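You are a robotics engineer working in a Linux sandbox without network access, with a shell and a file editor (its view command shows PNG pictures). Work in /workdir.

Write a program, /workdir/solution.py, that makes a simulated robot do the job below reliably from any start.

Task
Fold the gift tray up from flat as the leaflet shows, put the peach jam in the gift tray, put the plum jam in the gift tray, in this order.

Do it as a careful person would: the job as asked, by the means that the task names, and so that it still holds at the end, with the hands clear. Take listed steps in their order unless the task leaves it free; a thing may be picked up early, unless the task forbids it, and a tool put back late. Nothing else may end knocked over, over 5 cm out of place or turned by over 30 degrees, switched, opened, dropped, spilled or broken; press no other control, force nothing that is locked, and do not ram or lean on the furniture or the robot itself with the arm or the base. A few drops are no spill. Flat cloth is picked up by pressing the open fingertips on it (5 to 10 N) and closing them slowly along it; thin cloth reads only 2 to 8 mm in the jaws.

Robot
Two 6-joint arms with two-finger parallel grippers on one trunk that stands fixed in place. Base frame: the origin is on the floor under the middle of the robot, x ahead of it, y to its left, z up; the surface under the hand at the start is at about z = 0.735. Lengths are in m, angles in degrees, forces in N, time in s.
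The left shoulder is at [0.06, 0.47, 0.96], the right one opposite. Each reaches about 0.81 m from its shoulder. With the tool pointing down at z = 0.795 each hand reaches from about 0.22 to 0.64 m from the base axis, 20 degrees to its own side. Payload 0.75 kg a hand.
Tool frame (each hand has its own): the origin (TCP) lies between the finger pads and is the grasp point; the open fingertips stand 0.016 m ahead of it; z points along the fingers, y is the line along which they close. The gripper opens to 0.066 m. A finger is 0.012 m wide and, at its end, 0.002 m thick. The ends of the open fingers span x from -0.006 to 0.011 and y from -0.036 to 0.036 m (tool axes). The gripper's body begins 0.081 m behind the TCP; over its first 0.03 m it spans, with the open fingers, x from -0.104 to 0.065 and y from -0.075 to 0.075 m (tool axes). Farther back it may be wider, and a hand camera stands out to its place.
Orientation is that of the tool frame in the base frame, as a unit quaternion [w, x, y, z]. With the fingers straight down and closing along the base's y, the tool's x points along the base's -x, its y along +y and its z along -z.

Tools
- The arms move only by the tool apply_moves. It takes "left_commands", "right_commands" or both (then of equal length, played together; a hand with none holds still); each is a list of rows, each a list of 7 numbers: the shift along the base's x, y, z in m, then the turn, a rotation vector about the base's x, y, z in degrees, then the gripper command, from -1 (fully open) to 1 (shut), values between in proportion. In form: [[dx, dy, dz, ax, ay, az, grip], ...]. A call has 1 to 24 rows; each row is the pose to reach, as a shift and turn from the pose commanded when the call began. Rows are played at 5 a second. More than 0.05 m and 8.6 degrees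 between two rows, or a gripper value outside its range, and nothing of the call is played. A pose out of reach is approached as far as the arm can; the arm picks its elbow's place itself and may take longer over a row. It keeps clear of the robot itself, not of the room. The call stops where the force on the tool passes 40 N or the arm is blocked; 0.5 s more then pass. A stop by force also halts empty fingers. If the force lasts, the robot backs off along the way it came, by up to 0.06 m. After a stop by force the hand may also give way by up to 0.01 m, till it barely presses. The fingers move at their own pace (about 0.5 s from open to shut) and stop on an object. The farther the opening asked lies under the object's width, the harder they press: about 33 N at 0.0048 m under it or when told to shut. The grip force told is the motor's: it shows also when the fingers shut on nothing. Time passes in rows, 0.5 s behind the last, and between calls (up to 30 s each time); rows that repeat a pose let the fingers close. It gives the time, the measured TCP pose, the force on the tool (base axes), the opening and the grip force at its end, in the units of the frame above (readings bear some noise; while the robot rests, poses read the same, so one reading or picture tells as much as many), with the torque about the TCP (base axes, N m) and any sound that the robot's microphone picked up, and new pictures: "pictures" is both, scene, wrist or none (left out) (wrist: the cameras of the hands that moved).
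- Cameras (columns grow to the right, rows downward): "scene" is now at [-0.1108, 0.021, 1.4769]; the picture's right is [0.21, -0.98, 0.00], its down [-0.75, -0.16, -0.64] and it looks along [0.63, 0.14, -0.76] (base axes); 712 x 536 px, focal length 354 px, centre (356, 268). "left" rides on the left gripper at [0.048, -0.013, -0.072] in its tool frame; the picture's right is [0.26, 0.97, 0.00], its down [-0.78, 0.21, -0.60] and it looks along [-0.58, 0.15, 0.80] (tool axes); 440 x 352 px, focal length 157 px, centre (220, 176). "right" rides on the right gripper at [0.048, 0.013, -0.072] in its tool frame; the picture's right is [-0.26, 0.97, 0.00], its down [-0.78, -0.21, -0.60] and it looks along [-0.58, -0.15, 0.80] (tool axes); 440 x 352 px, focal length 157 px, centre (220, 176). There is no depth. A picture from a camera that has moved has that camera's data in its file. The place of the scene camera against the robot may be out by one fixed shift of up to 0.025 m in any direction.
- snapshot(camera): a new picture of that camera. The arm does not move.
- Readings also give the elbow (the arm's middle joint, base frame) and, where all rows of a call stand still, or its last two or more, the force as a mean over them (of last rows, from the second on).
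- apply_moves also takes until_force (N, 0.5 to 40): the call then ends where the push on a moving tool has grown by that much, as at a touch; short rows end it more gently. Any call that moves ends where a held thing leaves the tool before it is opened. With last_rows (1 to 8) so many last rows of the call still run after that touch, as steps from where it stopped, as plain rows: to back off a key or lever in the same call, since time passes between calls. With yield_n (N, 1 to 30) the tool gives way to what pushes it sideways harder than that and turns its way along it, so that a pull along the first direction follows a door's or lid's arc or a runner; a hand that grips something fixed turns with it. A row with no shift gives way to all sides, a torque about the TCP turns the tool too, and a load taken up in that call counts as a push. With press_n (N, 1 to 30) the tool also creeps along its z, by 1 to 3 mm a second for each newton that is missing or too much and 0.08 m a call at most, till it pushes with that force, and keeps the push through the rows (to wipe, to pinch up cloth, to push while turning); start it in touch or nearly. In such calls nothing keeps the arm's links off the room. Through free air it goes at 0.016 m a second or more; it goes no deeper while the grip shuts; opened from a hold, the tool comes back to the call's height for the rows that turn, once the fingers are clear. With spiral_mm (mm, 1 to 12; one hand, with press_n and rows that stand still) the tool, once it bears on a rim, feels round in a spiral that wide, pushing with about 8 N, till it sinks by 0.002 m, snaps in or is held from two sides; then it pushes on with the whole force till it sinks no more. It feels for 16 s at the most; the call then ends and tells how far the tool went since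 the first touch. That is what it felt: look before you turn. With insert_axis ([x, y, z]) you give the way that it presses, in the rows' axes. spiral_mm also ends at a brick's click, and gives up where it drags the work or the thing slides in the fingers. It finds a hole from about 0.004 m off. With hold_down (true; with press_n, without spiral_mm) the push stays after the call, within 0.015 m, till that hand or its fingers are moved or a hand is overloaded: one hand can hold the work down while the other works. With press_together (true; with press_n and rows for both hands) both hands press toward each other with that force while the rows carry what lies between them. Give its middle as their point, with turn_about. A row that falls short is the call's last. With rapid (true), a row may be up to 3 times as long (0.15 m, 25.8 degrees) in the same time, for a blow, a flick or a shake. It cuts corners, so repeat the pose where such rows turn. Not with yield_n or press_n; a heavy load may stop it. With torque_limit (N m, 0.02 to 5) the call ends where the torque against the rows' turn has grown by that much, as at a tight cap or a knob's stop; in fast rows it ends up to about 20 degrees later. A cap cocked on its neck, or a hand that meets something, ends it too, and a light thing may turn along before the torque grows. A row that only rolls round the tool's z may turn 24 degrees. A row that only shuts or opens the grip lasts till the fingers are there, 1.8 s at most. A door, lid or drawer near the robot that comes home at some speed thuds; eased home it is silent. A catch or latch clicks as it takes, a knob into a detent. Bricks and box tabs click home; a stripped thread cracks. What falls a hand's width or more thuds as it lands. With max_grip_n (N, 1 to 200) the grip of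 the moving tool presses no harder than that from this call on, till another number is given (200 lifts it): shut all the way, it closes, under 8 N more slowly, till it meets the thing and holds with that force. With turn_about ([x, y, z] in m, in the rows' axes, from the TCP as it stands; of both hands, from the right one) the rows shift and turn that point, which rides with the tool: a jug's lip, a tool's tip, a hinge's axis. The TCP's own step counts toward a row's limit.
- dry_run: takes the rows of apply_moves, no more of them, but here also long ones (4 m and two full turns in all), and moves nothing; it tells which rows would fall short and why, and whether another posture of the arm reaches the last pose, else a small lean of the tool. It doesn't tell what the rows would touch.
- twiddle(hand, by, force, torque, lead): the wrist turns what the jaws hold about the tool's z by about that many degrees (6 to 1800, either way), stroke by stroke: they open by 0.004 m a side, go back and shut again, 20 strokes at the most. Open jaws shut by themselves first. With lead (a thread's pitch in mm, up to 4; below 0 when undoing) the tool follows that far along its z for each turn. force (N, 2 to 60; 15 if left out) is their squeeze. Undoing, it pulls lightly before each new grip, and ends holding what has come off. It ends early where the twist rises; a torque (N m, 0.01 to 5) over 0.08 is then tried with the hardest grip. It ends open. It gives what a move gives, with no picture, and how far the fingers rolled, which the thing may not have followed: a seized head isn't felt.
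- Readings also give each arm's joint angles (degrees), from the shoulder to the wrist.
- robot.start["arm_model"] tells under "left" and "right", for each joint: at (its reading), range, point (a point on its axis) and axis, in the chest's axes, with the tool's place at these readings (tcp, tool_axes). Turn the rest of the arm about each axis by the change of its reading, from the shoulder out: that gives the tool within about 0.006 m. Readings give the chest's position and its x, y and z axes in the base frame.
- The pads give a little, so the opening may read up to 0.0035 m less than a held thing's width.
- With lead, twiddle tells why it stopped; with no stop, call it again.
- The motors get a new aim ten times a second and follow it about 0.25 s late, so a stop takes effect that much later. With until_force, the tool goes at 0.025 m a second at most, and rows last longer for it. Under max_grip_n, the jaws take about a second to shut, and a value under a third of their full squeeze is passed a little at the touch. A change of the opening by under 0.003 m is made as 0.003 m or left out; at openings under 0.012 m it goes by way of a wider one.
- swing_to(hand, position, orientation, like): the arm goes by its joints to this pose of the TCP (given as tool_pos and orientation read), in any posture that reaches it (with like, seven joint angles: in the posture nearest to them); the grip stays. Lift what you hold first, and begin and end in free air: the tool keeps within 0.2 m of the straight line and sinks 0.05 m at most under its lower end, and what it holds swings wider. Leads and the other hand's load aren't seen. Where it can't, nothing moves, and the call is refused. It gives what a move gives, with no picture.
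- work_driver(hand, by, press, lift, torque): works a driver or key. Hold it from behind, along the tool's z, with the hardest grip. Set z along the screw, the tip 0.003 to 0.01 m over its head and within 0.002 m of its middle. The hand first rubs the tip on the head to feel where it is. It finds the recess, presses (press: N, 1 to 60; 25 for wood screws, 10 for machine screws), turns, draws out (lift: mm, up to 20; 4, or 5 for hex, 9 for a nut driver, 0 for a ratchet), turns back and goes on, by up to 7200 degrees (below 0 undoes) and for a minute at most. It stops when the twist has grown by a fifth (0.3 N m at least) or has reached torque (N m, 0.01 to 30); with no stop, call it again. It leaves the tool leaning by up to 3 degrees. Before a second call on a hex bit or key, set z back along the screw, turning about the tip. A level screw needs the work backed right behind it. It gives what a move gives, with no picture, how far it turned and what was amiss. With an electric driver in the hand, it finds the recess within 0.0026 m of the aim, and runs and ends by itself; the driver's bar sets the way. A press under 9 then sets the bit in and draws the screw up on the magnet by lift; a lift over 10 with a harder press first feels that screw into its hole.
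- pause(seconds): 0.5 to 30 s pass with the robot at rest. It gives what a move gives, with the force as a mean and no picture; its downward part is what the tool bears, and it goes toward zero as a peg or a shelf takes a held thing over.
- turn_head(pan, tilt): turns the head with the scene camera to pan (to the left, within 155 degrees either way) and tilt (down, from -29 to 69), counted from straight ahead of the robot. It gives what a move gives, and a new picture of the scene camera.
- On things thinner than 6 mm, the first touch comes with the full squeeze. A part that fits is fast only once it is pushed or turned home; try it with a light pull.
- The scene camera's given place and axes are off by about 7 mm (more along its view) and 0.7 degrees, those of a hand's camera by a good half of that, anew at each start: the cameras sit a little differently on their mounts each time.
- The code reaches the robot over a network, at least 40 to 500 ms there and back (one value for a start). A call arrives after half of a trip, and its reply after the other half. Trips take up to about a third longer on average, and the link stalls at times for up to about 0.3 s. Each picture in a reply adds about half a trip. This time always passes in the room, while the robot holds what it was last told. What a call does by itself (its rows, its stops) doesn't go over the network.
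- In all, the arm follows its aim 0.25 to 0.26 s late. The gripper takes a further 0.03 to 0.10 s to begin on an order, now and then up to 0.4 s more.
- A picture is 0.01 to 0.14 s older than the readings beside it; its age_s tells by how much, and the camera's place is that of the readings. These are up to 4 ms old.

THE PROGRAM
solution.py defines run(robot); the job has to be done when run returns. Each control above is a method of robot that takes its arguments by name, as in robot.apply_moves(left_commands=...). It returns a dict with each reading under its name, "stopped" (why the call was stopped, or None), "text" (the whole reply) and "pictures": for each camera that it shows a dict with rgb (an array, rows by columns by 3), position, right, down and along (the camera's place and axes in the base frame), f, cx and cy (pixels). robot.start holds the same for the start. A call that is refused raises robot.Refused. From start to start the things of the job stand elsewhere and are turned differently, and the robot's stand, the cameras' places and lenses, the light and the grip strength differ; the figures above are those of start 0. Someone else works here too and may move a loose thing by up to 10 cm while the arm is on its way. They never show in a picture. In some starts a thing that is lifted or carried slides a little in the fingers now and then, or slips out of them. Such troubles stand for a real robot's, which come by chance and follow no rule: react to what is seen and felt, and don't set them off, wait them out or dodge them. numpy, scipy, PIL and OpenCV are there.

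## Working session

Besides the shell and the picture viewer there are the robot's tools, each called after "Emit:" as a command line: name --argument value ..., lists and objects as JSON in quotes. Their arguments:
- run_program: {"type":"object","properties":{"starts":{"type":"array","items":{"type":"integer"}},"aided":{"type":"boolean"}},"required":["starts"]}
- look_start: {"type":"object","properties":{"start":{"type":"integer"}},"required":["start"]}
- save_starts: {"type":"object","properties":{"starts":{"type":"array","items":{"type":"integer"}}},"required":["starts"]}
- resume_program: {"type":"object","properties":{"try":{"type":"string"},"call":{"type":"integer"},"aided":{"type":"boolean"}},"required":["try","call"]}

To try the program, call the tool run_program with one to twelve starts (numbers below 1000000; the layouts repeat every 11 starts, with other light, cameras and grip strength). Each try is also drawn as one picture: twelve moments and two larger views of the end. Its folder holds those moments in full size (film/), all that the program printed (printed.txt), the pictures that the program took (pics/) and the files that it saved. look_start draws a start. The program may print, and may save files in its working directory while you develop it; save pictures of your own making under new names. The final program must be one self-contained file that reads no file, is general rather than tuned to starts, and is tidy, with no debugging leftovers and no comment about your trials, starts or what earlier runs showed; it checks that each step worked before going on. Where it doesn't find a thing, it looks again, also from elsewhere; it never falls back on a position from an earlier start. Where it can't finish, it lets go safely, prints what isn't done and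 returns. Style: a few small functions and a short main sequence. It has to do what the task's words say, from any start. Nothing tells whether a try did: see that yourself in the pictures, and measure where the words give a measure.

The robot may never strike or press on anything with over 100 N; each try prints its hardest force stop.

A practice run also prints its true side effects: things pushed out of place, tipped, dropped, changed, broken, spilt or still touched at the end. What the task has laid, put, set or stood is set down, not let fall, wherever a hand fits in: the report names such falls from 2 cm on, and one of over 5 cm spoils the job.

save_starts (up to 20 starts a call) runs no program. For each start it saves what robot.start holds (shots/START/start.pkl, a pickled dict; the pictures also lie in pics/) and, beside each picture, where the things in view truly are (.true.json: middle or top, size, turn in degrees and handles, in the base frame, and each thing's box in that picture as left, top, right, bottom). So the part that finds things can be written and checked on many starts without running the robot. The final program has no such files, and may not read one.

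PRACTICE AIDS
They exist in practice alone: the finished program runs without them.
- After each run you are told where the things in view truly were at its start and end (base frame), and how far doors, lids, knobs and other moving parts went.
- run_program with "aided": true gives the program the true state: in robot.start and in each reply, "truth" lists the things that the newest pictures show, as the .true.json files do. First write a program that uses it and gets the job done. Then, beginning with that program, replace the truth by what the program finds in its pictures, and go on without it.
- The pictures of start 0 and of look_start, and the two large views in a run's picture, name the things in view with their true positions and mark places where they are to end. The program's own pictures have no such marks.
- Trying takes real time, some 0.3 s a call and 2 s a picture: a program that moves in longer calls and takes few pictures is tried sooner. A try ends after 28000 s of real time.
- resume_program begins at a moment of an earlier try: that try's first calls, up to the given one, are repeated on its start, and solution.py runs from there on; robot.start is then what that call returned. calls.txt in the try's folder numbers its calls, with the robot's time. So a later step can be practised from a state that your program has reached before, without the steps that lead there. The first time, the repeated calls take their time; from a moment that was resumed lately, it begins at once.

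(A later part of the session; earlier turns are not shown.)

```bash
cd /workdir; cat src/a_arm.py src/b_tray.py
```

```text
"""Fold the gift tray up from flat, then put the peach jam and the plum jam in it.

Lengths in the base frame are in m, those on the tray and between the jaws in mm; angles are in degrees.
"""
import re
from contextlib import suppress
from typing import NamedTuple

import cv2
import numpy as np
from numpy.linalg import norm
from scipy import ndimage
from scipy.optimize import least_squares
from scipy.spatial.transform import Rotation

TABLE = 0.735
UP = np.array([0.0, 0.0, 1.0])
DOWN = np.diag([-1.0, 1.0, -1.0])


class Trouble(Exception):
    """A step cannot go on as planned."""


# ---------------------------------------------------------------- geometry

def vec(*numbers):
    return np.array(numbers, float)


def wrap(angle, period=360):
    return (angle + period / 2) % period - period / 2


def cos_sin(angle):
    return np.cos(np.radians(angle)), np.sin(np.radians(angle))


def heading(angle):
    return vec(*cos_sin(angle), 0)


def bearing(direction):
    return np.degrees(np.arctan2(direction[1], direction[0]))


def turned(rotation_vector):
    return Rotation.from_rotvec(rotation_vector, degrees=True).as_matrix()


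def turn_between(old, new):
    return Rotation.from_matrix(new @ old.T).as_rotvec(degrees=True)


def hand_axes(look, toward=0.0, tilt=0.0):
    """A hand that points down, its camera facing heading `look`, its fingers tilted toward heading `toward`."""
    return turned(heading(toward - 90) * tilt) @ turned(UP * look) @ DOWN


# ---------------------------------------------------------------- arms

TIP = vec(0.003, 0, 0.016)                     # between the fingertips, in the tool frame
JOINTS = [0, 1, 3, 4, 5, 6]                    # the entries of a joint reading that move
SOFTNESS = vec(0.12, 0.17, 0.17, 1, 0.5, 1)    # degrees that each joint gives per N m
TRUNK_CLEARANCE = 0.25                         # from the base's axis to the fingertips
OPEN, SHUT = 66, 0


class Aim(NamedTuple):
    """Where the fingertips are to be, and with what force they are to push there."""
    tip: np.ndarray
    axes: np.ndarray
    jaws: float
    push: np.ndarray = vec(0, 0, 0)
    resting: bool = False

    def by(self, shift):
        return self._replace(tip=self.tip + shift, push=vec(0, 0, 0), resting=False)

    def raised(self, mm):
        return self.by(UP * mm / 1000)

    def opened(self, jaws):
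        return self._replace(jaws=jaws)

    def pushing(self, force):
        return self._replace(push=force)

    def leaning(self, newtons):
        return self._replace(push=-UP * newtons, resting=True)


class Row(NamedTuple):
    """An aim, the joints' angles and last directions there, and the pose that the motors are told for it."""
    aim: Aim
    joints: np.ndarray
    drift: np.ndarray
    position: np.ndarray
    axes: np.ndarray


class Chain:
    """The kinematics of one arm."""

    def __init__(self, model, chest):
        self.zero, self.limits, self.axes = (np.array(model[key])[JOINTS] for key in ("at", "range", "axis"))
        self.points, self.tcp = np.add(model["point"], chest)[JOINTS], np.add(model["tcp"], chest)
        self.tool = Rotation.from_matrix(np.transpose(model["tool_axes"])).as_matrix()

    def forward(self, joints):
        """The tool's place, its axes and the Jacobian."""
        axes, shift, lines = np.eye(3), np.zeros(3), []
        for axis, point, step in zip(self.axes, self.points, turned(self.axes * (joints - self.zero)[:, None])):
            lines.append((axes @ axis, axes @ point + shift))
            axes, shift = axes @ step, shift + axes @ (point - step @ point)
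        place, (spin, pivot) = axes @ self.tcp + shift, np.swapaxes(lines, 0, 1)
        return place, axes @ self.tool, np.c_[np.cross(spin, place - pivot), spin].T

    def inverse(self, place, axes, joints):
        for _ in range(100):
            at, at_axes, jacobian = self.forward(joints)
            miss = np.r_[place - at, np.radians(turn_between(at_axes, axes))]
            if abs(miss).max() < 1e-5:
                break
            step = np.degrees(np.linalg.solve(jacobian.T @ jacobian + 1e-5 * np.eye(6), jacobian.T @ miss))
            joints = np.clip(joints + step * min(1, 15 / abs(step).max()), *self.limits.T)
        if norm(miss) > 0.002:
            raise Trouble("a pose is out of reach")
        return joints


class Arm:
    """One arm, steered by its fingertips, with allowance for the joints' offsets, friction and softness."""

    def __init__(self, cell, name):
        self.cell, self.name, self.sign = cell, name, 1 if name == "left" else -1
        self.chain = Chain(cell.now["arm_model"][name], cell.now["chest position"])
        self.shoulder = self.chain.points[1]
        self.learnt = np.zeros((2, 6))
        self.row, self.in_step = self.row_here(OPEN), False

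    @property
    def aim(self):
        return self.row.aim

    @property
    def offsets(self):
        return self.cell.belief.mean[CAMERA[self.name]]

    def read(self, what):
        return self.cell.now[f"{self.name}_{what}"]

    def width(self):
        return 1000 * self.read("gripper_width")

    def read_pose(self):
        return np.array(self.read("tool_pos")), Rotation.from_quat(np.roll(self.read("orientation"), -1)).as_matrix()

    def read_joints(self):
        return self.chain.inverse(*self.read_pose(), np.array(self.read("joint angles"))[JOINTS])

    def aim_of(self, joints, jaws):
        place, axes, _ = self.chain.forward(joints)
        return Aim(place + axes @ TIP, axes, jaws)

    def row_here(self, jaws):
        joints = self.read_joints() + self.offsets
        return Row(self.aim_of(joints, jaws), joints, np.zeros(6), *self.read_pose())

    def correct(self, change):
        """Take up a change in the estimate of the joints' offsets."""
        joints = self.row.joints + change
        tip, axes = self.aim_of(joints, SHUT)[:2]
        self.row = self.row._replace(joints=joints, aim=self.aim._replace(tip=tip, axes=axes))

    def distance(self, point):
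        return norm((point - self.shoulder)[:2])

    def reaches(self, point, limit):
        return self.distance(point) < limit and norm(point[:2]) > TRUNK_CLEARANCE

    def posture(self, aim):
        """The joint angles for an aim, elbow up."""
        outward = bearing(aim.tip - 0.2 * aim.axes[:, 2] - self.shoulder)
        guess = vec(-self.sign * outward, 40, 80, 0, 60, wrap(self.sign * (bearing(-aim.axes[:, 0]) - outward)))
        return self.chain.inverse(aim.tip - aim.axes @ TIP, aim.axes, guess)

    def row_for(self, aim, last):
        joints = self.chain.inverse(aim.tip - aim.axes @ TIP, aim.axes, last.joints)
        drift = vec(0, 1, 0, 0, 0, 0) if aim.resting else np.clip(last.drift + 10 * (joints - last.joints), -1, 1)
        jacobian = self.chain.forward(joints)[2]
        rising = vec(-0.16, 0.25, 0.05, -0.2, -0.3, -0.2) + self.learnt[0]
        falling = vec(0.16, -0.5 - 6 * jacobian[2, 1], 0.95, 0.18, 0.22, 0.2) + self.learnt[1]
        lag = (rising * (1 + drift) + falling * (1 - drift)) / 2
        give = SOFTNESS * (jacobian.T @ np.r_[aim.push, np.cross(aim.axes @ TIP, aim.push)])
        return Row(aim, joints, drift, *self.chain.forward(joints - self.offsets - lag + give)[:2])

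    def plan(self, aims, step):
        """For each aim, the rows that lead to it in a straight line."""
        row, legs = self.row, []
        for aim in aims:
            start, rows = row.aim, []
            shift, turn, push = aim.tip - start.tip, turn_between(start.axes, aim.axes), aim.push - start.push
            count = int(max(norm(shift) / step, norm(turn) / max(5, 250 * step), norm(push) / 6) + 0.999) or 1
            for t in np.arange(1, count + 1) / count:
                last, row = row, self.row_for(aim._replace(
                    tip=start.tip + t * shift, axes=turned(t * turn) @ start.axes, push=start.push + t * push), row)
                jump, twist = row.position - last.position, turn_between(last.axes, row.axes)
                if norm(jump) > 0.048 or norm(twist) > 8.4:
                    rows.append(row._replace(position=last.position + jump / 2, axes=turned(twist / 2) @ last.axes))
                rows.append(row)
            legs.append(rows)
        return legs

    def commands(self, rows):
        return [np.r_[row.position - self.row.position, turn_between(self.row.axes, row.axes),
                      1 - row.aim.jaws / 33].tolist() for row in rows]

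    def swing(self, row):
        """Tell the motors a row's pose outright; later rows count from it."""
        orientation = np.roll(Rotation.from_matrix(row.axes).as_quat(), 1)
        self.cell.call("swing_to", hand=self.name, position=row.position.tolist(), orientation=orientation.tolist(),
                       like=np.insert(row.joints, 2, 0).tolist())
        self.row, self.in_step = row, True

    def start_over(self):
        """The robot has changed the pose that the motors are told; count from the measured one for now."""
        self.row, self.in_step = self.row_here(self.aim.jaws), False

    def astray(self):
        return norm(self.row_here(SHUT).aim.tip - self.aim.tip) > 0.02

    def move(self, *aims, step=0.02, **options):
        self.cell.play({self: aims}, step, **options)

    def fly(self, *aims, step=0.02, **options):
        """Move through free air, and learn from the miss how far the joints lag."""
        self.move(*aims, step=step, **options)
        miss = self.read_joints() + self.offsets - self.row.joints
        if self.in_step and abs(miss).max() < 2:
            gain = vec(0.2, 0.4, 0.4, 0.15, 0.15, 0.15) * [self.row.drift > 0.99, self.row.drift < -0.99]
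            self.learnt += gain * miss.clip(-0.6, 0.6)

    def brace(self, force):
        """Push on what the fingertips rest on, and make up for what the force reading falls short."""
        self.move(*[self.aim.pushing(force)] * 2)
        self.move(*[self.aim.pushing(force + np.clip(force + self.read("wrist_force"), -7, 7))] * 2)

    def travel(self, aim, height=0.125, **options):
        """Go to an aim over everything on the table."""
        start, end = (a.by(UP * max(0, TABLE + height - a.tip[2])) for a in (self.aim, aim))
        first, last = self.row.joints, self.posture(end)
        count = int(abs(last - first).max() / 30) + 1
        between = [aim._replace(tip=start.tip + t * (end.tip - start.tip),
                                axes=self.chain.forward(first + t * (last - first))[1])
                   for t in np.arange(1, count) / count]
        if not self.in_step:
            self.move(start, **options)
            self.swing(self.row)
        self.fly(start, *between, end, aim, step=0.03, **options)

    def parked(self):
        return Aim(self.shoulder + vec(0.3, -0.05 * self.sign, 0.02), hand_axes(0), OPEN)

    def swing_home(self):
        self.swing(self.row_for(self.parked(), self.row._replace(joints=self.posture(self.parked()))))


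# ---------------------------------------------------------------- the tray's shape

def mirrored(*half):
    return np.array(half + tuple((x, -y) for x, y in half[::-1]), float)


# The panels' outlines: the first number runs away from the crease, the second along it.
CARD = 0.003
FLOOR = mirrored((-93.2, 56.5), (93.2, 56.5))
LONG_WALL = mirrored((0, 90), (53.5, 90))
EAR_SHAPE = np.array([(0, 3), (47, 4), (52, 7), (52, 36), (27, 50), (0, 51.5)])
END_FLAP = mirrored((0, 58.5), (53.2, 58.5)), mirrored((0, 54.3), (6.7, 54.3)), mirrored((0, 54.2), (51, 51.6))
SLOT = np.array([(84.3, 18), (84.3, 42), (88.9, 42), (88.9, 18)])

# What is estimated: the tray's x, y and heading, its creases' angles, and what is amiss with each camera's pose.
# Walls are named by their side across the tray, ends by their side along it, ears by both.
POSE, CREASES = [0, 1, 2], slice(3, 15)
WALL = {1: 3, -1: 4}
EAR = {(1, 1): 5, (1, -1): 6, (-1, 1): 7, (-1, -1): 8}
END = {1: [9, 10, 11], -1: [12, 13, 14]}
CAMERA = {"left": slice(15, 21), "right": slice(21, 27), "scene": slice(27, 33)}

PRIED, STANDING, UPRIGHT = 20, 62, 89
FLAP_RAISED, FLAP_LOCKED = (49, 20, 2), (90, 86, 93)
WALL_GUESSES, EAR_GUESSES = range(0, 101, 5), (-60, -45, -30, -15, 40, 60, 80, 95)
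FLAP_GUESSES = ((0, 0, 0), (12, 5, 2), (25, 10, 0), (37, 15, 0), FLAP_RAISED, (52, 40, 15), (52, 55, 30), (55, 58, 55),
                (65, 65, 45), (75, 80, 50), FLAP_LOCKED)


def bent(away, normal, angle):
    c, s = cos_sin(angle)
    return c * away + s * normal, c * normal - s * away


def panels(state):
    """For each panel: origin, axis away from its crease, axis along it, inner normal and outline."""
    along, across, middle = heading(state[2]), heading(state[2] + 90), vec(state[0], state[1], TABLE + CARD / 2)
    found = [(middle, along, across, UP, FLOOR)]
    for side in WALL:
        origin = middle + side * across * 0.0565
        away, normal = bent(side * across, UP, state[WALL[side]])
        found.append((origin, away, along, normal, LONG_WALL))
        for end in END:
            ear_away, ear_normal = bent(end * along, normal, state[EAR[end, side]])
            found.append((origin + end * along * 0.09, ear_away, away, ear_normal, EAR_SHAPE))
    for end in END:
        origin, away, normal = middle + end * along * 0.0932, end * along, UP
        for crease, outline in zip(END[end], END_FLAP):
            away, normal = bent(away, normal, state[crease])
            found.append((origin, away, across, normal, outline))
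            origin = origin + away * outline[1, 0] / 1000
    return found


def edge_samples():
    """Points on the panels' edges: panel, place (2), direction of the edge (2), outward normal (2), on a slot."""
    loops = [(k, panel[4], False) for k, panel in enumerate(panels(np.zeros(15)))]
    loops += [(0, SLOT * corner, True) for corner in EAR]
    samples = []
    for panel, outline, slot in loops:
        for p, q in zip(outline, np.roll(outline, -1, 0)):
            tangent = (q - p) / norm(q - p)
            normal = vec(tangent[1], -tangent[0])
            normal *= np.sign(normal @ (p - outline.mean(0))) * (-1 if slot else 1)
            if not slot or norm(q - p) > 6:
                samples += [(panel, *(p + s * tangent), *tangent, *normal, slot)
                            for s in np.arange(2.5, norm(q - p) - 2, 4)]
    return np.array(samples)


EDGES = edge_samples()


def panel_frames(state):
    return np.array([panel[:4] for panel in panels(state)])


def on_card(frames, samples, face, shift=0):
    """The samples' places in the base frame, on the given face of the card."""
    frame, xy = frames[samples[:, 0].astype(int)], samples[:, 1:3] + shift
    origin, away, along, normal = np.swapaxes(frame, 0, 1)
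    return origin + (xy[:, :1] * away + xy[:, 1:] * along) / 1000 + face[:, None] * normal * CARD / 2


# ---------------------------------------------------------------- cameras

def project(camera, points):
    ray = points - camera["position"]
    depth = np.maximum(ray @ camera["along"], 0.01)
    flat = np.stack([ray @ camera["right"], ray @ camera["down"]], -1) / depth[..., None]
< truncated lines 359-400 >
...0109, 0.0403, 0.001), (0.008, 0.033, 0.016), (-0.002, 0.033, 0.016), (-0.0048, 0.033, 0.001)])
FINGER_BODY = np.array([(0.003 + x * half_width, y, z) for x in (-1, 1) for half_width, thickness, z in
                        ((0.0055, 0.001, 0.0165), (0.017, 0.032, -0.045)) for y in (-0.0005, thickness)])


def finger_mask(view, arm):
    (place, axes), corners = arm.read_pose(), FINGER_BODY + (0, arm.width() / 2000, 0)
    return hull_mask(view, place + corners @ axes.T) | hull_mask(view, place + corners * (1, -1, 1) @ axes.T)


def finger_edges(camera):
    """Pixels on the outline of the open fingertips, and its normals there."""
    pixels, normals = [], []
    for side in (1, -1):
        corners = project(camera, FINGER * [1, side, 1])
        for a, b in zip(corners, corners[1:]):
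            normal = vec(b[1] - a[1], a[0] - b[0]) / norm(b - a)
            pixels += [a + t * (b - a) for t in np.linspace(0.2, 0.8, 7)]
            normals += [normal * np.sign(normal @ (a - corners.mean(0)))] * 7
    return np.array(pixels), np.array(normals)


def find_mount(picture, arm):
    """How a hand camera truly sits in the tool frame, told from the dark open fingertips in its picture."""
    place, axes = arm.read_pose()
    camera = dict(picture, position=(picture["position"] - place) @ axes,
                  **{axis: picture[axis] @ axes for axis in ("right", "down", "along")})
    light = cv2.GaussianBlur(picture["rgb"].max(2).astype("f4"), (0, 0), 0.7)
    capped = np.minimum(cv2.GaussianBlur(light, (0, 0), 1.0), 110)
    shifts = np.mgrid[-16:16.1:1.5, -16:16.1:1.5].reshape(2, -1).T / 1000
    depth, guesses = (FINGER.mean(0) * [1, 0, 1] - camera["position"]) @ camera["along"], []
    for ahead in np.arange(-0.018, 0.0181, 0.003):
        pixels, normals = finger_edges(displaced(camera, np.r_[ahead * camera["along"], 0, 0, 0]))
        pixels = pixels - (shifts * camera["f"] / (depth - ahead))[:, None]
        score = (sample(capped, pixels + 2.5 * normals) - 2 * sample(capped, pixels - 2.5 * normals)).mean(1)
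        score -= (np.square(shifts).sum(1) + ahead ** 2) / 0.005 ** 2
        right, down = shifts[score.argmax()]
        shift = ahead * camera["along"] + right * camera["right"] + down * camera["down"]
        guesses.append((score.max(), *shift, 0, 0, 0))

    def misses(change, seen, normals):
        off_edge = ((finger_edges(displaced(camera, change))[0] - seen) * normals).sum(1)
        return np.r_[off_edge, change[:3] / 0.005, change[3:] / 0.4]

    mount = np.array(max(guesses)[1:])
    for reach in (4, 3, 2):
        (pixels, normals), along = finger_edges(displaced(camera, mount)), np.arange(-reach - 1, reach + 1.01, 0.5)
        rise = np.maximum(np.gradient(sample(light, pixels[:, None] + along[:, None] * normals[:, None]), axis=1), 0)
        rise = np.where(rise > 0.5 * rise.max(1, keepdims=True), rise, 0) ** 2
        seen = pixels + normals * (rise @ along / (rise.sum(1) + 1e-9))[:, None]
        mount = least_squares(misses, mount, args=(seen, normals), loss="soft_l1", f_scale=0.7,
                              x_scale=[0.001] * 3 + [0.5] * 3).x
    return mount


# ---------------------------------------------------------------- seeing the tray

def colour_maps(rgb):
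    """Maps that tell the red card from the table; `vote` is 1 on card, -1 off it, and 0 on what is dark or grey."""
    red, green, blue = np.moveaxis(cv2.GaussianBlur(rgb.astype("f4"), (0, 0), 0.6), 2, 0)
    washed_out = (red > 190) & (red - green > 3 * abs(green - blue) + 25)
    ratio = (red - green) / (red + green + 8)
    cast = np.median(np.r_[ratio[(ratio < 0.3) & (green > 1.2 * blue + 15)] - 0.14, 0])    # told from the wood
    ratio += 0.2 * washed_out - 0.8 * cast
    lit = red * ((red > 1.3 * blue) | (red > 170))
    vote = ((ratio > 0.36) & (lit > 45)).astype("f4") - ((ratio < 0.3) & (lit > 55))
    return dict(redness=red - 1.9 * green + 0.45 * blue, ratio=ratio, lit=lit, vote=vote)


def fill(mask, camera, corners):
    """Draw the part of a convex polygon that lies before the camera."""
    depth = (corners - camera["position"]) @ camera["along"] - 0.015
    if depth.min() < 0:
        kept = []
        for p, q, d, e in zip(corners, np.roll(corners, -1, 0), depth, np.roll(depth, -1)):
            kept += [p] * int(d >= 0) + ([p + (q - p) * d / (d - e)] if d * e < 0 else [])
        corners = np.array(kept)
    if len(corners):
        cv2.fillConvexPoly(mask, np.round(project(camera, corners) * 16).astype("i4"), 1, shift=4)


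def silhouettes(views, estimate):
    faces = [origin + (outline[:, :1] * away + outline[:, 1:] * along) / 1000
             for origin, away, along, _, outline in panels(estimate)]
    for view in views:
        camera, mask = corrected(view, estimate), np.zeros(view["vote"].shape, "u1")
        for corners in faces:
            fill(mask, camera, corners)
        yield view, mask.view(bool)


def overlap(views, estimate):
    """Roughly how many cm2 of the modelled tray look like card, less those that do not."""
    return sum(view["vote"][mask].sum() * view["pixel_area"] for view, mask in silhouettes(views, estimate))


def hidden(camera, state, points, own):
    """Whether the rays to these points meet another panel than their own."""
    rays, met = points - camera["position"], np.zeros(len(points), bool)
    for k, (origin, away, along, normal, outline) in enumerate(panels(state)):
        origin = origin + normal * CARD / 2 * np.sign((camera["position"] - origin) @ normal)
        t = (origin - camera["position"]) @ normal / (rays @ normal + 1e-12)
        hit, edge = 1000 * (camera["position"] + t[:, None] * rays - origin), np.roll(outline, -1, 0) - outline
        inside = (edge[:, 0] * ((hit @ along)[:, None] - outline[:, 1])
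                  - edge[:, 1] * ((hit @ away)[:, None] - outline[:, 0])) / norm(edge, axis=1)
        met |= ((inside > -0.3).all(1) | (inside < 0.3).all(1)) & (t > 0) & (own != k)
    return met


def outline_points(camera, state, reach):
    """The edge samples that lie on the tray's outline in a picture, with their face, pixel and outward normal."""
    frames = panel_frames(state)
    frame = frames[EDGES[:, 0].astype(int)]
    face = np.sign(((camera["position"] - frame[:, 0]) * frame[:, 3]).sum(1))
    points = on_card(frames, EDGES, face)
    pixels = project(camera, points)
    tangent, outward = (project(camera, on_card(frames, EDGES, face, EDGES[:, k:k + 2])) - pixels for k in (3, 5))
    normals = tangent[:, ::-1] * [1, -1] / (norm(tangent, axis=1, keepdims=True) + 1e-9)
    scale = (normals * outward).sum(1)
    shown = ((pixels > 3) & (pixels < np.array(camera["lit"].shape[::-1]) - 4)).all(1)
    shown &= (points - camera["position"]) @ camera["along"] > 0.02
    shown &= np.where(EDGES[:, 7], (abs(scale) > 0.55) & (reach < 4), abs(scale) > 0.08)
    for gap in (1, 3, 6):
        shown &= ~hidden(camera, state, on_card(frames, EDGES, face, gap * EDGES[:, 5:7]), EDGES[:, 0])
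    return EDGES[shown], face[shown], pixels[shown], (normals * np.sign(scale)[:, None])[shown]


def match_edges(camera, state, reach):
    """Pair the outline's points with where the card's edge is seen, up to `reach` pixels along their normals."""
    samples, face, pixels, normals = outline_points(camera, state, reach)
    along = np.arange(-reach - 2.5, reach + 2.51, 0.5)
    lines = pixels[:, None] + along[:, None] * normals[:, None]
    redness, ratio, lit = (sample(camera[k], lines) for k in ("redness", "ratio", "lit"))
    card, other, at = (ratio > 0.36) & (lit > 45), (ratio < 0.3) & (lit > 55), np.arange(5, len(along) - 5)
    edge = card[:, at - 3] & card[:, at - 5] & ~card[:, at + 3]
    edge &= other[:, at + 3] | other[:, at + 5] | (samples[:, 7:] > 0)
    score = edge * (redness[:, at - 1] - redness[:, at + 1]) / (1 + (along[at] / reach) ** 2)
    found, near = score.max(1) > 8, at[score.argmax(1)][:, None] + np.arange(-3, 4)
    fall = np.maximum(np.take_along_axis(redness, near - 1, 1) - np.take_along_axis(redness, near + 1, 1), 0) ** 2
    offset = (fall * along[near]).sum(1) / (fall.sum(1) + 1e-9)
    return samples[found], face[found], (pixels + offset[:, None] * normals)[found], normals[found]


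def agreement(views, estimate):
    """The shares of the modelled tray's area and outline that look as they should, of all that is lit."""
    area, sides = [], []
    for view, mask in silhouettes(views, estimate):
        pixels, normals = outline_points(corrected(view, estimate), estimate, 4)[2:]
        area += list(view["vote"][ndimage.binary_erosion(mask)] * view["pixel_area"])
        sides += zip(sample(view["vote"], pixels - 2 * normals), -sample(view["vote"], pixels + 2 * normals))
    lit = [min(pair) > 0 for pair in sides if min(np.abs(pair)) > 0.5]
    return np.clip(area, 0, None).sum() / (np.abs(area).sum() + 1e-9), sum(lit) / max(len(lit), 60)


def climb(score, start, steps):
    """Pattern search for a higher score, along the entries that have a step."""
    best, moves = score(start), np.diag(steps)[steps > 0]
    for scale in (1, 0.5, 0.25):
        for _ in range(8):
            before = best
            for move in np.r_[moves, -moves] * scale:
                if (value := score(start + move)) > best:
                    start, best = start + move, value
            if best == before:
                break
    return start


class Belief:
    """A Gaussian estimate of the tray, of the joints' offsets and of the scene camera's error."""

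    # For each entry: how unsure it is at first, how near the edge fit needs it, and the step for its derivative.
    SPREAD = np.r_[0.1, 0.1, 30, [0.3] * 12, [0.5, 0.6, 0.6, 2.5, 2.5, 3.5] * 2, [0.012] * 3, [0.7] * 3]
    FINE = np.r_[0.003, 0.003, 1.5, [4] * 12, [1.5] * 12, [np.inf] * 6]
    NUDGE = np.r_[1e-4, 1e-4, [0.05] * 13, [0.02] * 12, [1e-4] * 3, [0.02] * 3]

    def __init__(self):
        self.mean = np.zeros(33)
        self.cov = np.diag(self.SPREAD ** 2)
        self.unsure = {}
        self.bar = vec(0.85, 0.75)    # the agreement that views must reach; it eases where they keep falling short

    def loosen(self, entries, spread):
        entries = np.r_[entries]
        self.cov[entries, entries] += np.square(spread)

    def expect(self, entries, values, spread, others=()):
        """These entries have changed: likely to `values`, else to one of `others`."""
        self.mean[entries] = values
        self.loosen(entries, spread)
        if len(others):
            self.unsure[tuple(np.r_[entries])] = others

    def doubt(self, entries, others):
        self.expect(entries, self.mean[entries], 5, others)

    def doubt_creases(self):
        for group, guesses in (WALL, WALL_GUESSES), (EAR, EAR_GUESSES), (END, FLAP_GUESSES):
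            for entries in group.values():
                self.doubt(entries, guesses)

    def rough_fit(self, views):
        """Bring what is uncertain near enough for the edges to be matched, by the silhouette alone."""
        prior, estimate, spread = self.mean.copy(), self.mean.copy(), np.sqrt(np.diag(self.cov))
        steps = np.where(spread > self.FINE, np.minimum(spread, 4 * self.FINE), 0)
        for _ in range(2 if self.unsure else 1):
            for entries, others in self.unsure.items():
                entries, guesses = list(entries), np.tile(estimate, (len(others) + 1, 1))
                guesses[:, entries] = np.r_[[self.mean[entries]], np.reshape(others, (len(others), -1))]
                estimate = guesses[np.argmax([overlap(views, x) + 3 * (k == 0) for k, x in enumerate(guesses)])]
                prior[entries] = estimate[entries]
            estimate = climb(lambda x: overlap(views, x) - 0.3 * np.square((x - prior) / spread).sum(), estimate, steps)
        return prior, estimate

    def fine_fit(self, views, prior, estimate):
        """Robust Gauss-Newton fit of the model's outline to the card's edges."""
        weight = np.linalg.inv(self.cov)
        free = np.r_[(slice(15), *(CAMERA[view["name"]] for view in views))]
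        for widest in (10, 6, 4, 3, 2.5):
            reaches = [max(2.5, widest * (0.4 if view["name"] == "scene" else 1)) for view in views]
            pairs = [match_edges(corrected(view, estimate), estimate, reach) for view, reach in zip(views, reaches)]
            reach = np.repeat(reaches, [len(pair[0]) for pair in pairs])

            def misses(x):
                frames = panel_frames(x)
                return np.concatenate([
                    ((project(corrected(view, x), on_card(frames, samples, face)) - seen) * normals).sum(1)
                    for view, (samples, face, seen, normals) in zip(views, pairs)])

            miss, slope, step = misses(estimate), np.zeros((len(reach), 33)), np.zeros(33)
            for k in free:
                slope[:, k] = (misses(estimate + np.diag(self.NUDGE)[k]) - miss) / self.NUDGE[k]
            for strictness in (1.5, 2.5, 4, 4):
                trust = 1 / (1 + ((miss + slope @ step) * strictness / reach) ** 2) / np.maximum(reach / 2, 1.5) ** 2
                information = slope.T * trust @ slope + weight
                step = -np.linalg.solve(information, slope.T * trust @ miss + weight @ (estimate - prior))
            estimate = estimate + step
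        return estimate, np.linalg.inv(information)

    def update(self, views):
        """Take in the views, if the tray shows in them about as believed; one view alone settles no crease."""
        for _ in range(2):
            mean, cov = self.fine_fit(views, *self.rough_fit(views))
            if (agreement(views, mean) > self.bar).all():
                break
            self.loosen(CREASES, 6)
        else:
            self.bar = np.maximum(self.bar - 0.015, (0.73, 0.63))
            return False
        self.mean, self.cov = mean, cov
        if len(views) > 1:
            self.unsure = {}
        for entries in self.unsure:
            self.loosen(entries, 5)
        return True

    def search(self, view):
        """Look for the tray anywhere on the table before the robot."""
        places = back_project(corrected(view, self.mean), pixel_grid(view), TABLE)
        near = (places[..., 0] > 0.15) & (places[..., 0] < 0.85) & (abs(places[..., 1]) < 0.55)
        labels = ndimage.label(ndimage.binary_closing((view["vote"] > 0) & near))[0]
        card = labels == 1 + np.bincount(labels.ravel(), minlength=2)[1:].argmax()
        if card.sum() * view["pixel_area"] < 80:
            return False
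        guesses = [np.r_[places[card].mean(0)[:2], self.mean[2] + turn, self.mean[3:]] for turn in range(-90, 90, 15)]
        guesses = [climb(lambda x: overlap([view], x), guess, np.r_[0.02, 0.02, 6, np.zeros(30)])
                   for guess in sorted(guesses, key=lambda x: -overlap([view], x))[:3]]
        self.expect(POSE, max(guesses, key=lambda x: overlap([view], x))[POSE], (0.02, 0.02, 5))
        return self.update([view])
```

```bash
cd /workdir; cat src/c_cell.py src/e_jar.py src/f_main.py
```

```text
# ---------------------------------------------------------------- the robot

HEAD_POSES = (8, 52), (-18, 52), (32, 48), (8, 64)


class Cell:
    """The robot's latest readings, its arms, and what it believes about the tray."""

    def __init__(self, robot):
        self.robot, self.now, self.belief = robot, robot.start, Belief()
        self.left, self.right = self.arms = Arm(self, "left"), Arm(self, "right")
        self.mounts = {arm.name: [find_mount(self.now["pictures"][arm.name], arm)] for arm in self.arms}
        self.jars, self.head, self.clicks = {}, None, 0
        self.creased = set()                   # the long walls that have been folded far enough to stay up
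        self.tries = dict.fromkeys(END, 5)     # how often each end may still be pressed till its tabs click
        self.setbacks = 0                      # how often in a row a folding step has broken off

    def other(self, arm):
        return self.right if arm is self.left else self.left

    def call(self, name, **arguments):
        try:
            reply = getattr(self.robot, name)(**arguments)
        except self.robot.Refused as refusal:
            raise Trouble(str(refusal)) from None
        if "left_tool_pos" in reply:
            self.now = reply
        self.clicks += reply["text"].count("click")
        return reply

    def play(self, aims, step=0.02, carrying=False, **options):
        """Lead one arm, or both in step, through their aims."""
        rows = {arm: [] for arm in aims}
        for legs in zip(*(arm.plan(way, step) for arm, way in aims.items())):
            for arm, leg in zip(aims, legs):
                rows[arm] += leg + leg[-1:] * (max(map(len, legs)) - len(leg))
        while any(rows.values()):
            commands = {f"{arm.name}_commands": arm.commands(rows[arm][:24]) for arm in rows}
            reply = self.call("apply_moves", **commands, **options)
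            stop = reply["stopped"] or ("out of reach" in reply["text"] and "a pose is out of reach")
            where = re.search(r"stopped in row (\d+)", reply["text"])
            played = int(where[1]) if where else 24
            for arm in rows:
                arm.row, arm.in_step = rows[arm][:played][-1], arm.in_step and "press_n" not in options
                del rows[arm][:played - bool(stop)]
            if any(arm.aim.resting and arm.astray() for arm in self.arms if arm not in rows):
                stop = "the hand that held the tray down has backed off"
            if stop:
                self.take_stop(stop, harmless="left the tool" in stop and not carrying)

    def take_stop(self, stop, harmless):
        planned = [arm.row for arm in self.arms]
        for arm in self.arms:
            arm.start_over()
        if not harmless:
            raise Trouble(stop)
        for arm, row in zip(self.arms, planned):
            arm.swing(row)

    def wait(self, seconds):
        self.call("pause", seconds=seconds)

    def let_go(self):
        """Free both hands and draw them back along their fingers, the one that holds the work down last."""
        for arm in sorted(self.arms, key=lambda arm: arm.aim.resting):
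            if arm.aim.tip[2] < TABLE + 0.12:
                free = arm.aim.raised(0).opened(max(arm.aim.jaws, min(OPEN, arm.width() + 20) * (arm.width() > 1)))
                back = free.by(-0.04 * free.axes[:, 2])
                arm.move(free, free, back, back.raised(40), max_grip_n=200)

    def park(self, *arms):
        for arm in arms:
            if norm(arm.aim.tip - arm.parked().tip) > 0.03:
                arm.travel(arm.parked())

    def turn_head(self, pose):
        if pose != self.head:
            self.call("turn_head", pan=pose[0], tilt=pose[1])
            self.belief.loosen(CAMERA["scene"], [0.002] * 3 + [0.3] * 3)
            self.head = pose

    def view(self, arm=None):
        """A new picture from an arm's camera, or from the scene camera."""
        name = arm.name if arm else "scene"
        view = self.call("snapshot", camera=name)["pictures"][name]
        if arm:
            if arm.width() > OPEN - 1 and len(self.mounts[name]) < 2:
                self.mounts[name].append(find_mount(view, arm))
            (place, axes), mount = arm.read_pose(), min(self.mounts[name], key=lambda mount: norm(mount[:3]))
            view = displaced(view, np.r_[axes @ mount[:3], axes @ mount[3:]])
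            view.update(tcp=place, jacobian=arm.chain.forward(arm.read_joints())[2],
                        rgb=view["rgb"] * ~finger_mask(view, arm)[..., None])
        distance = norm(view["position"] - vec(*self.belief.mean[:2], TABLE)) if arm else 0.9
        return dict(view, name=name, pixel_area=(100 * distance / view["f"]) ** 2, **colour_maps(view["rgb"]))

    def learn(self, method, *views):
        """Run one of the belief's methods, and pass on to the arms what it tells of their offsets."""
        before = [arm.offsets.copy() for arm in self.arms]
        worked = method(*views)
        for arm, offsets in zip(self.arms, before):
            arm.correct(arm.offsets - offsets)
        return worked

    def without_jars(self, view):
        camera, rgb = corrected(view, self.belief.mean), view["rgb"].copy()
        for top in self.jars.values():
            rgb[jar_mask(camera, top, -0.006, JAR_HEIGHT + 0.006, JAR_RADIUS + 0.008)] = 0
        return dict(view, rgb=rgb, **colour_maps(rgb))

    def look(self, *arms):
        """Look at the tray with the scene camera and these arms' cameras."""
        self.belief.loosen(POSE, (0.004, 0.004, 1.6))
        for arm in arms:
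            self.belief.loosen(CAMERA[arm.name], [0.1] * 3 + [0.4] * 3)
        if not self.learn(self.belief.update, [self.without_jars(self.view(arm)) for arm in (None, *arms)]):
            raise Trouble("the tray is not as expected")

    def find_tray(self):
        self.park(*self.arms)
        for pose in HEAD_POSES:
            self.turn_head(pose)
            if self.learn(self.belief.search, self.without_jars(self.view())):
                return
            self.belief.doubt_creases()
        raise Trouble("the tray is not to be seen")

# ---------------------------------------------------------------- the jars

JAR_RADIUS, JAR_HEIGHT, BOARD = 0.025, 0.071, 0.012
GRIP_DEPTH = 0.032                     # how far under the lid's top the fingertips go
JAMS = "peach", "plum"
PACKING_PLACE = 0.35, -0.03


def jar_maps(view):
    """Where a picture shows gold lid, either jam, white label or nothing clear, judged against the table's colour."""
    logs = np.log(cv2.GaussianBlur(view["rgb"].astype("f4"), (0, 0), 0.7) + 6)
    places = back_project(view, pixel_grid(view), TABLE)
    wood = (abs(places[..., :2] - (0.45, 0.05)) < (0.22, 0.35)).all(-1) & (view["vote"] < 0)
    if wood.sum() < 200:
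        raise Trouble("the table is not in view")
    red, green, blue = np.moveaxis(logs - np.median(logs[wood], 0), 2, 0)
    warm, yellow = red - green, green - blue
    glare = logs[..., 1] > max(np.percentile(logs[..., 1], 99.8) - 0.03, np.log(222))
    bleached = np.interp(logs[..., 0], np.log([175, 250]), (0, 1))
    orange = (warm > 0.08 - 0.19 * bleached) & (warm < 0.65) & (yellow > 0.23 - 0.18 * bleached) & (green > -1.3)
    lid = (0.35 * yellow - warm > 0.09) & (warm < 0.08 - 0.07 * bleached) & (yellow > -0.2) & (green > -1.5)
    lid |= glare & (logs @ (1, -1, 0) < 0.05) & (logs @ (0, 1, -1) > 0.09)
    lid |= ndimage.binary_propagation(ndimage.binary_opening(lid, iterations=2), mask=glare)
    return dict(lid=lid, peach=orange, plum=(warm > 0.03) & (np.minimum(warm, 0.6) + yellow < -0.12) & (green < -0.6),
                label=(warm < -0.08) & (yellow < -0.2) & (green > -0.6), unclear=(red < -1.3) | glare)


def jar_mask(view, top, upper, lower, radius=JAR_RADIUS):
    """The pixels of a standing jar between two depths under its top."""
    ring = np.array([top + radius * heading(angle) for angle in range(0, 360, 15)])
    return hull_mask(view, np.r_[ring - upper * UP, ring - lower * UP])


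def spot_jar(view, kind, rises=(BOARD / 2,)):
    """The middle of the lid of that standing jar in a picture, or None; it stands one of `rises` over the table."""
    maps = jar_maps(view)
    lid_vote = np.where(maps["lid"], 1 - 0.6 * maps["peach"], np.where(maps["unclear"], 0, -1))
    body_vote = np.where(maps[kind] | maps["label"], 1, np.where(maps["unclear"] | maps["lid"], 0, -1))

    def parts(top):
        return jar_mask(view, top, 0, 0), jar_mask(view, top, 0.012, 0.05) & ~jar_mask(view, top, 0, 0.012)

    def score(top):
        lid, body = parts(top)
        return lid_vote[lid].sum() + 0.5 * body_vote[body].sum()

    inward = ndimage.gaussian_filter(ndimage.distance_transform_edt(ndimage.binary_closing(maps["lid"])), 1)
    labels, count = ndimage.label((inward > 1.5) & (inward == ndimage.maximum_filter(inward, 9)))
    found = []
    for middle in ndimage.center_of_mass(labels > 0, labels, range(1, count + 1)):
        tops = [back_project(view, np.array(middle[::-1]), TABLE + rise + JAR_HEIGHT) for rise in rises]
        lid = parts(tops[0])[0]
        if (abs(tops[0][:2] - (0.47, 0.05)) < (0.28, 0.45)).all() and maps["lid"][lid].sum() > 0.3 * lid.sum() > 0:
            top = max((climb(score, top, vec(0.004, 0.004, 0)) for top in tops), key=score)
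            lid, body = parts(top)
            own, other = (maps[name][body].sum() for name in sorted(JAMS, key=kind.__ne__))
            if maps["lid"][lid].mean() > 0.42 and own > max(other, 0.03 * body.sum(), (body_vote[body] < 0).sum() / 8):
                found.append((lid_vote[lid].mean() + 0.5 * body_vote[body].mean(), *top))
    return np.array(max(found)[1:]) if found else None


def jar_aim(arm, top, tilt, above=0, jaws=OPEN):
    """The fingers round a jar, tilted away from the shoulder to reach far."""
    outward = bearing(top - arm.shoulder)
    return Aim(top + 0.004 * heading(outward) - GRIP_DEPTH * UP, hand_axes(outward, outward, tilt), jaws).raised(above)


def note_jars(cell, arm=None):
    view = corrected(cell.view(arm), cell.belief.mean)
    cell.jars.update({kind: top for kind in JAMS if (top := spot_jar(view, kind)) is not None})


def find_jar(cell, kind):
    """Look for a jar with the scene camera, and failing that with the hand's camera from above."""
    cell.park(*cell.arms)
    cell.jars.pop(kind, None)
    for pose in HEAD_POSES:
        if kind not in cell.jars:
            cell.turn_head(pose)
            note_jars(cell)
    for place in (0.45, 0.3), (0.4, 0.1), (0.55, 0.2), (0.35, -0.05):
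        if kind not in cell.jars:
            cell.left.travel(jar_aim(cell.left, vec(*place, TABLE + 0.23), 20))
            note_jars(cell, cell.left)
    if kind not in cell.jars:
        raise Trouble(f"the {kind} jam is not to be seen")
    cell.find_tray()
    return cell.jars[kind]


def on_tray(cell, top):
    """How far along and across the tray a jar stands, in mm."""
    x, y, yaw = cell.belief.mean[POSE]
    return 1000 * ((top - vec(x, y, 0)) @ turned(UP * yaw))[:2]


def in_tray(cell, top):
    return (abs(on_tray(cell, top)) < (70, 40)).all()


def packed(cell, kind):
    return kind in cell.jars and in_tray(cell, cell.jars[kind])


def free_spot(cell, kind):
    """Where a jar's top is to be: at the tray's far end from the hand, or else clear of the jar that is in it."""
    x, y, yaw = cell.belief.mean[POSE]
    along = 38
    for other in JAMS:
        if other != kind and packed(cell, other):
            taken = on_tray(cell, cell.jars[other])[0]
            along = np.copysign(np.clip(66 - abs(taken), 38, 56), -taken)
    return vec(x, y, TABLE + CARD + JAR_HEIGHT) + along / 1000 * heading(yaw)


def holds_jar(arm):
    return arm.aim.jaws == SHUT and arm.width() > 35


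def look_at_jar(cell, kind, top, tilt):
    """Where the hand's camera shows a jar that is expected at `top`."""
    arm = cell.left
    for back, above in (0.02, 65), (0.05, 110), (-0.01, 130):
        arm.travel(jar_aim(arm, top, tilt, above).by(-back * heading(bearing(top - arm.shoulder))))
        seen = spot_jar(corrected(cell.view(arm), cell.belief.mean), kind, (0, BOARD / 2, BOARD))
        if seen is not None:
            return seen
    raise Trouble(f"the {kind} jam is gone")


def pick_jar(cell, kind, top):
    """Look at a jar from close by and grip it; the result is the hand's tilt."""
    arm = cell.left
    for _ in range(4):
        tilt = np.interp(max(arm.distance(top), arm.distance(free_spot(cell, kind))), (0.63, 0.72), (20, 42))
        before, top = top, look_at_jar(cell, kind, top, tilt)
        if norm(top - before) < 0.015:
            break
    arm.fly(jar_aim(arm, top, tilt, 50), jar_aim(arm, top, tilt))
    arm.move(*[arm.aim.opened(SHUT)] * 3, max_grip_n=200)
    if not holds_jar(arm):
        raise Trouble(f"the {kind} jam was missed")
    return tilt


def set_down(arm, aim):
    """Lower the held jar straight down till it bears, and let go of it if that is where it should stand."""
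    arm.move(aim.raised(80), carrying=True)
    if not holds_jar(arm):
        raise Trouble("the jar has slipped out")
    arm.move(*[arm.aim] * 40, press_n=3, insert_axis=[0, 0, -1], carrying=True)
    if arm.row_here(SHUT).aim.tip[2] > aim.tip[2] + 0.035:
        arm.start_over()
        raise Trouble("something is in the jar's way")
    free = arm.aim.opened(64)
    arm.move(*[free] * 3)
    arm.move(free.raised(20), free.raised(70))


def put_back(arm, grip):
    """Set a jar that is still in the hand down where it was taken from."""
    for _ in range(3):
        if holds_jar(arm):
            with suppress(Trouble):
                arm.travel(grip.raised(80), height=0.135, carrying=True)
                set_down(arm, grip)


def pack_jar(cell, kind):
    arm = cell.left
    top = find_jar(cell, kind)
    if in_tray(cell, top):
        return
    if not arm.reaches(free_spot(cell, kind), 0.67):
        drag_tray(cell, PACKING_PLACE, on_tray(cell, free_spot(cell, kind))[0])
        top = find_jar(cell, kind)
    tilt, grip = pick_jar(cell, kind, top), arm.aim
    try:
        arm.travel(jar_aim(arm, free_spot(cell, kind), tilt, 80, SHUT), height=0.135, carrying=True)
        cell.jars[kind] = arm.aim.tip + GRIP_DEPTH * UP
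        cell.look(arm)
        set_down(arm, jar_aim(arm, free_spot(cell, kind), tilt, 0, SHUT))
    finally:
        cell.jars.pop(kind, None)
        put_back(arm, grip)
    if not in_tray(cell, find_jar(cell, kind)):
        raise Trouble(f"the {kind} jam is not in the tray")

# ---------------------------------------------------------------- the job

def attempt(cell, task, *arguments):
    """Do a task, beginning anew with the hands clear after any trouble."""
    for _ in range(15):
        try:
            task(cell, *arguments)
            return True
        except Trouble as trouble:
            print("Beginning anew:", trouble)
            with suppress(Trouble):
                cell.let_go()
    return False


def report(cell, folded):
    """Tell what the last pictures show to be left of the job."""
    undone = [] if folded and all(closed(cell, end) for end in END) else ["fold the gift tray"]
    undone += [f"put the {kind} jam in the tray" for kind in JAMS if not packed(cell, kind)]
    print("Not done: " + "; ".join(undone) if undone else "All done.")


def run(robot):
    cell = Cell(robot)
    with suppress(Trouble):
        for arm in cell.arms:
            arm.swing_home()
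    folded = attempt(cell, fold_tray)
    if folded and attempt(cell, pack_jar, "peach"):
        attempt(cell, pack_jar, "plum")
    with suppress(Trouble):
        cell.park(*cell.arms)
    report(cell, folded)
```

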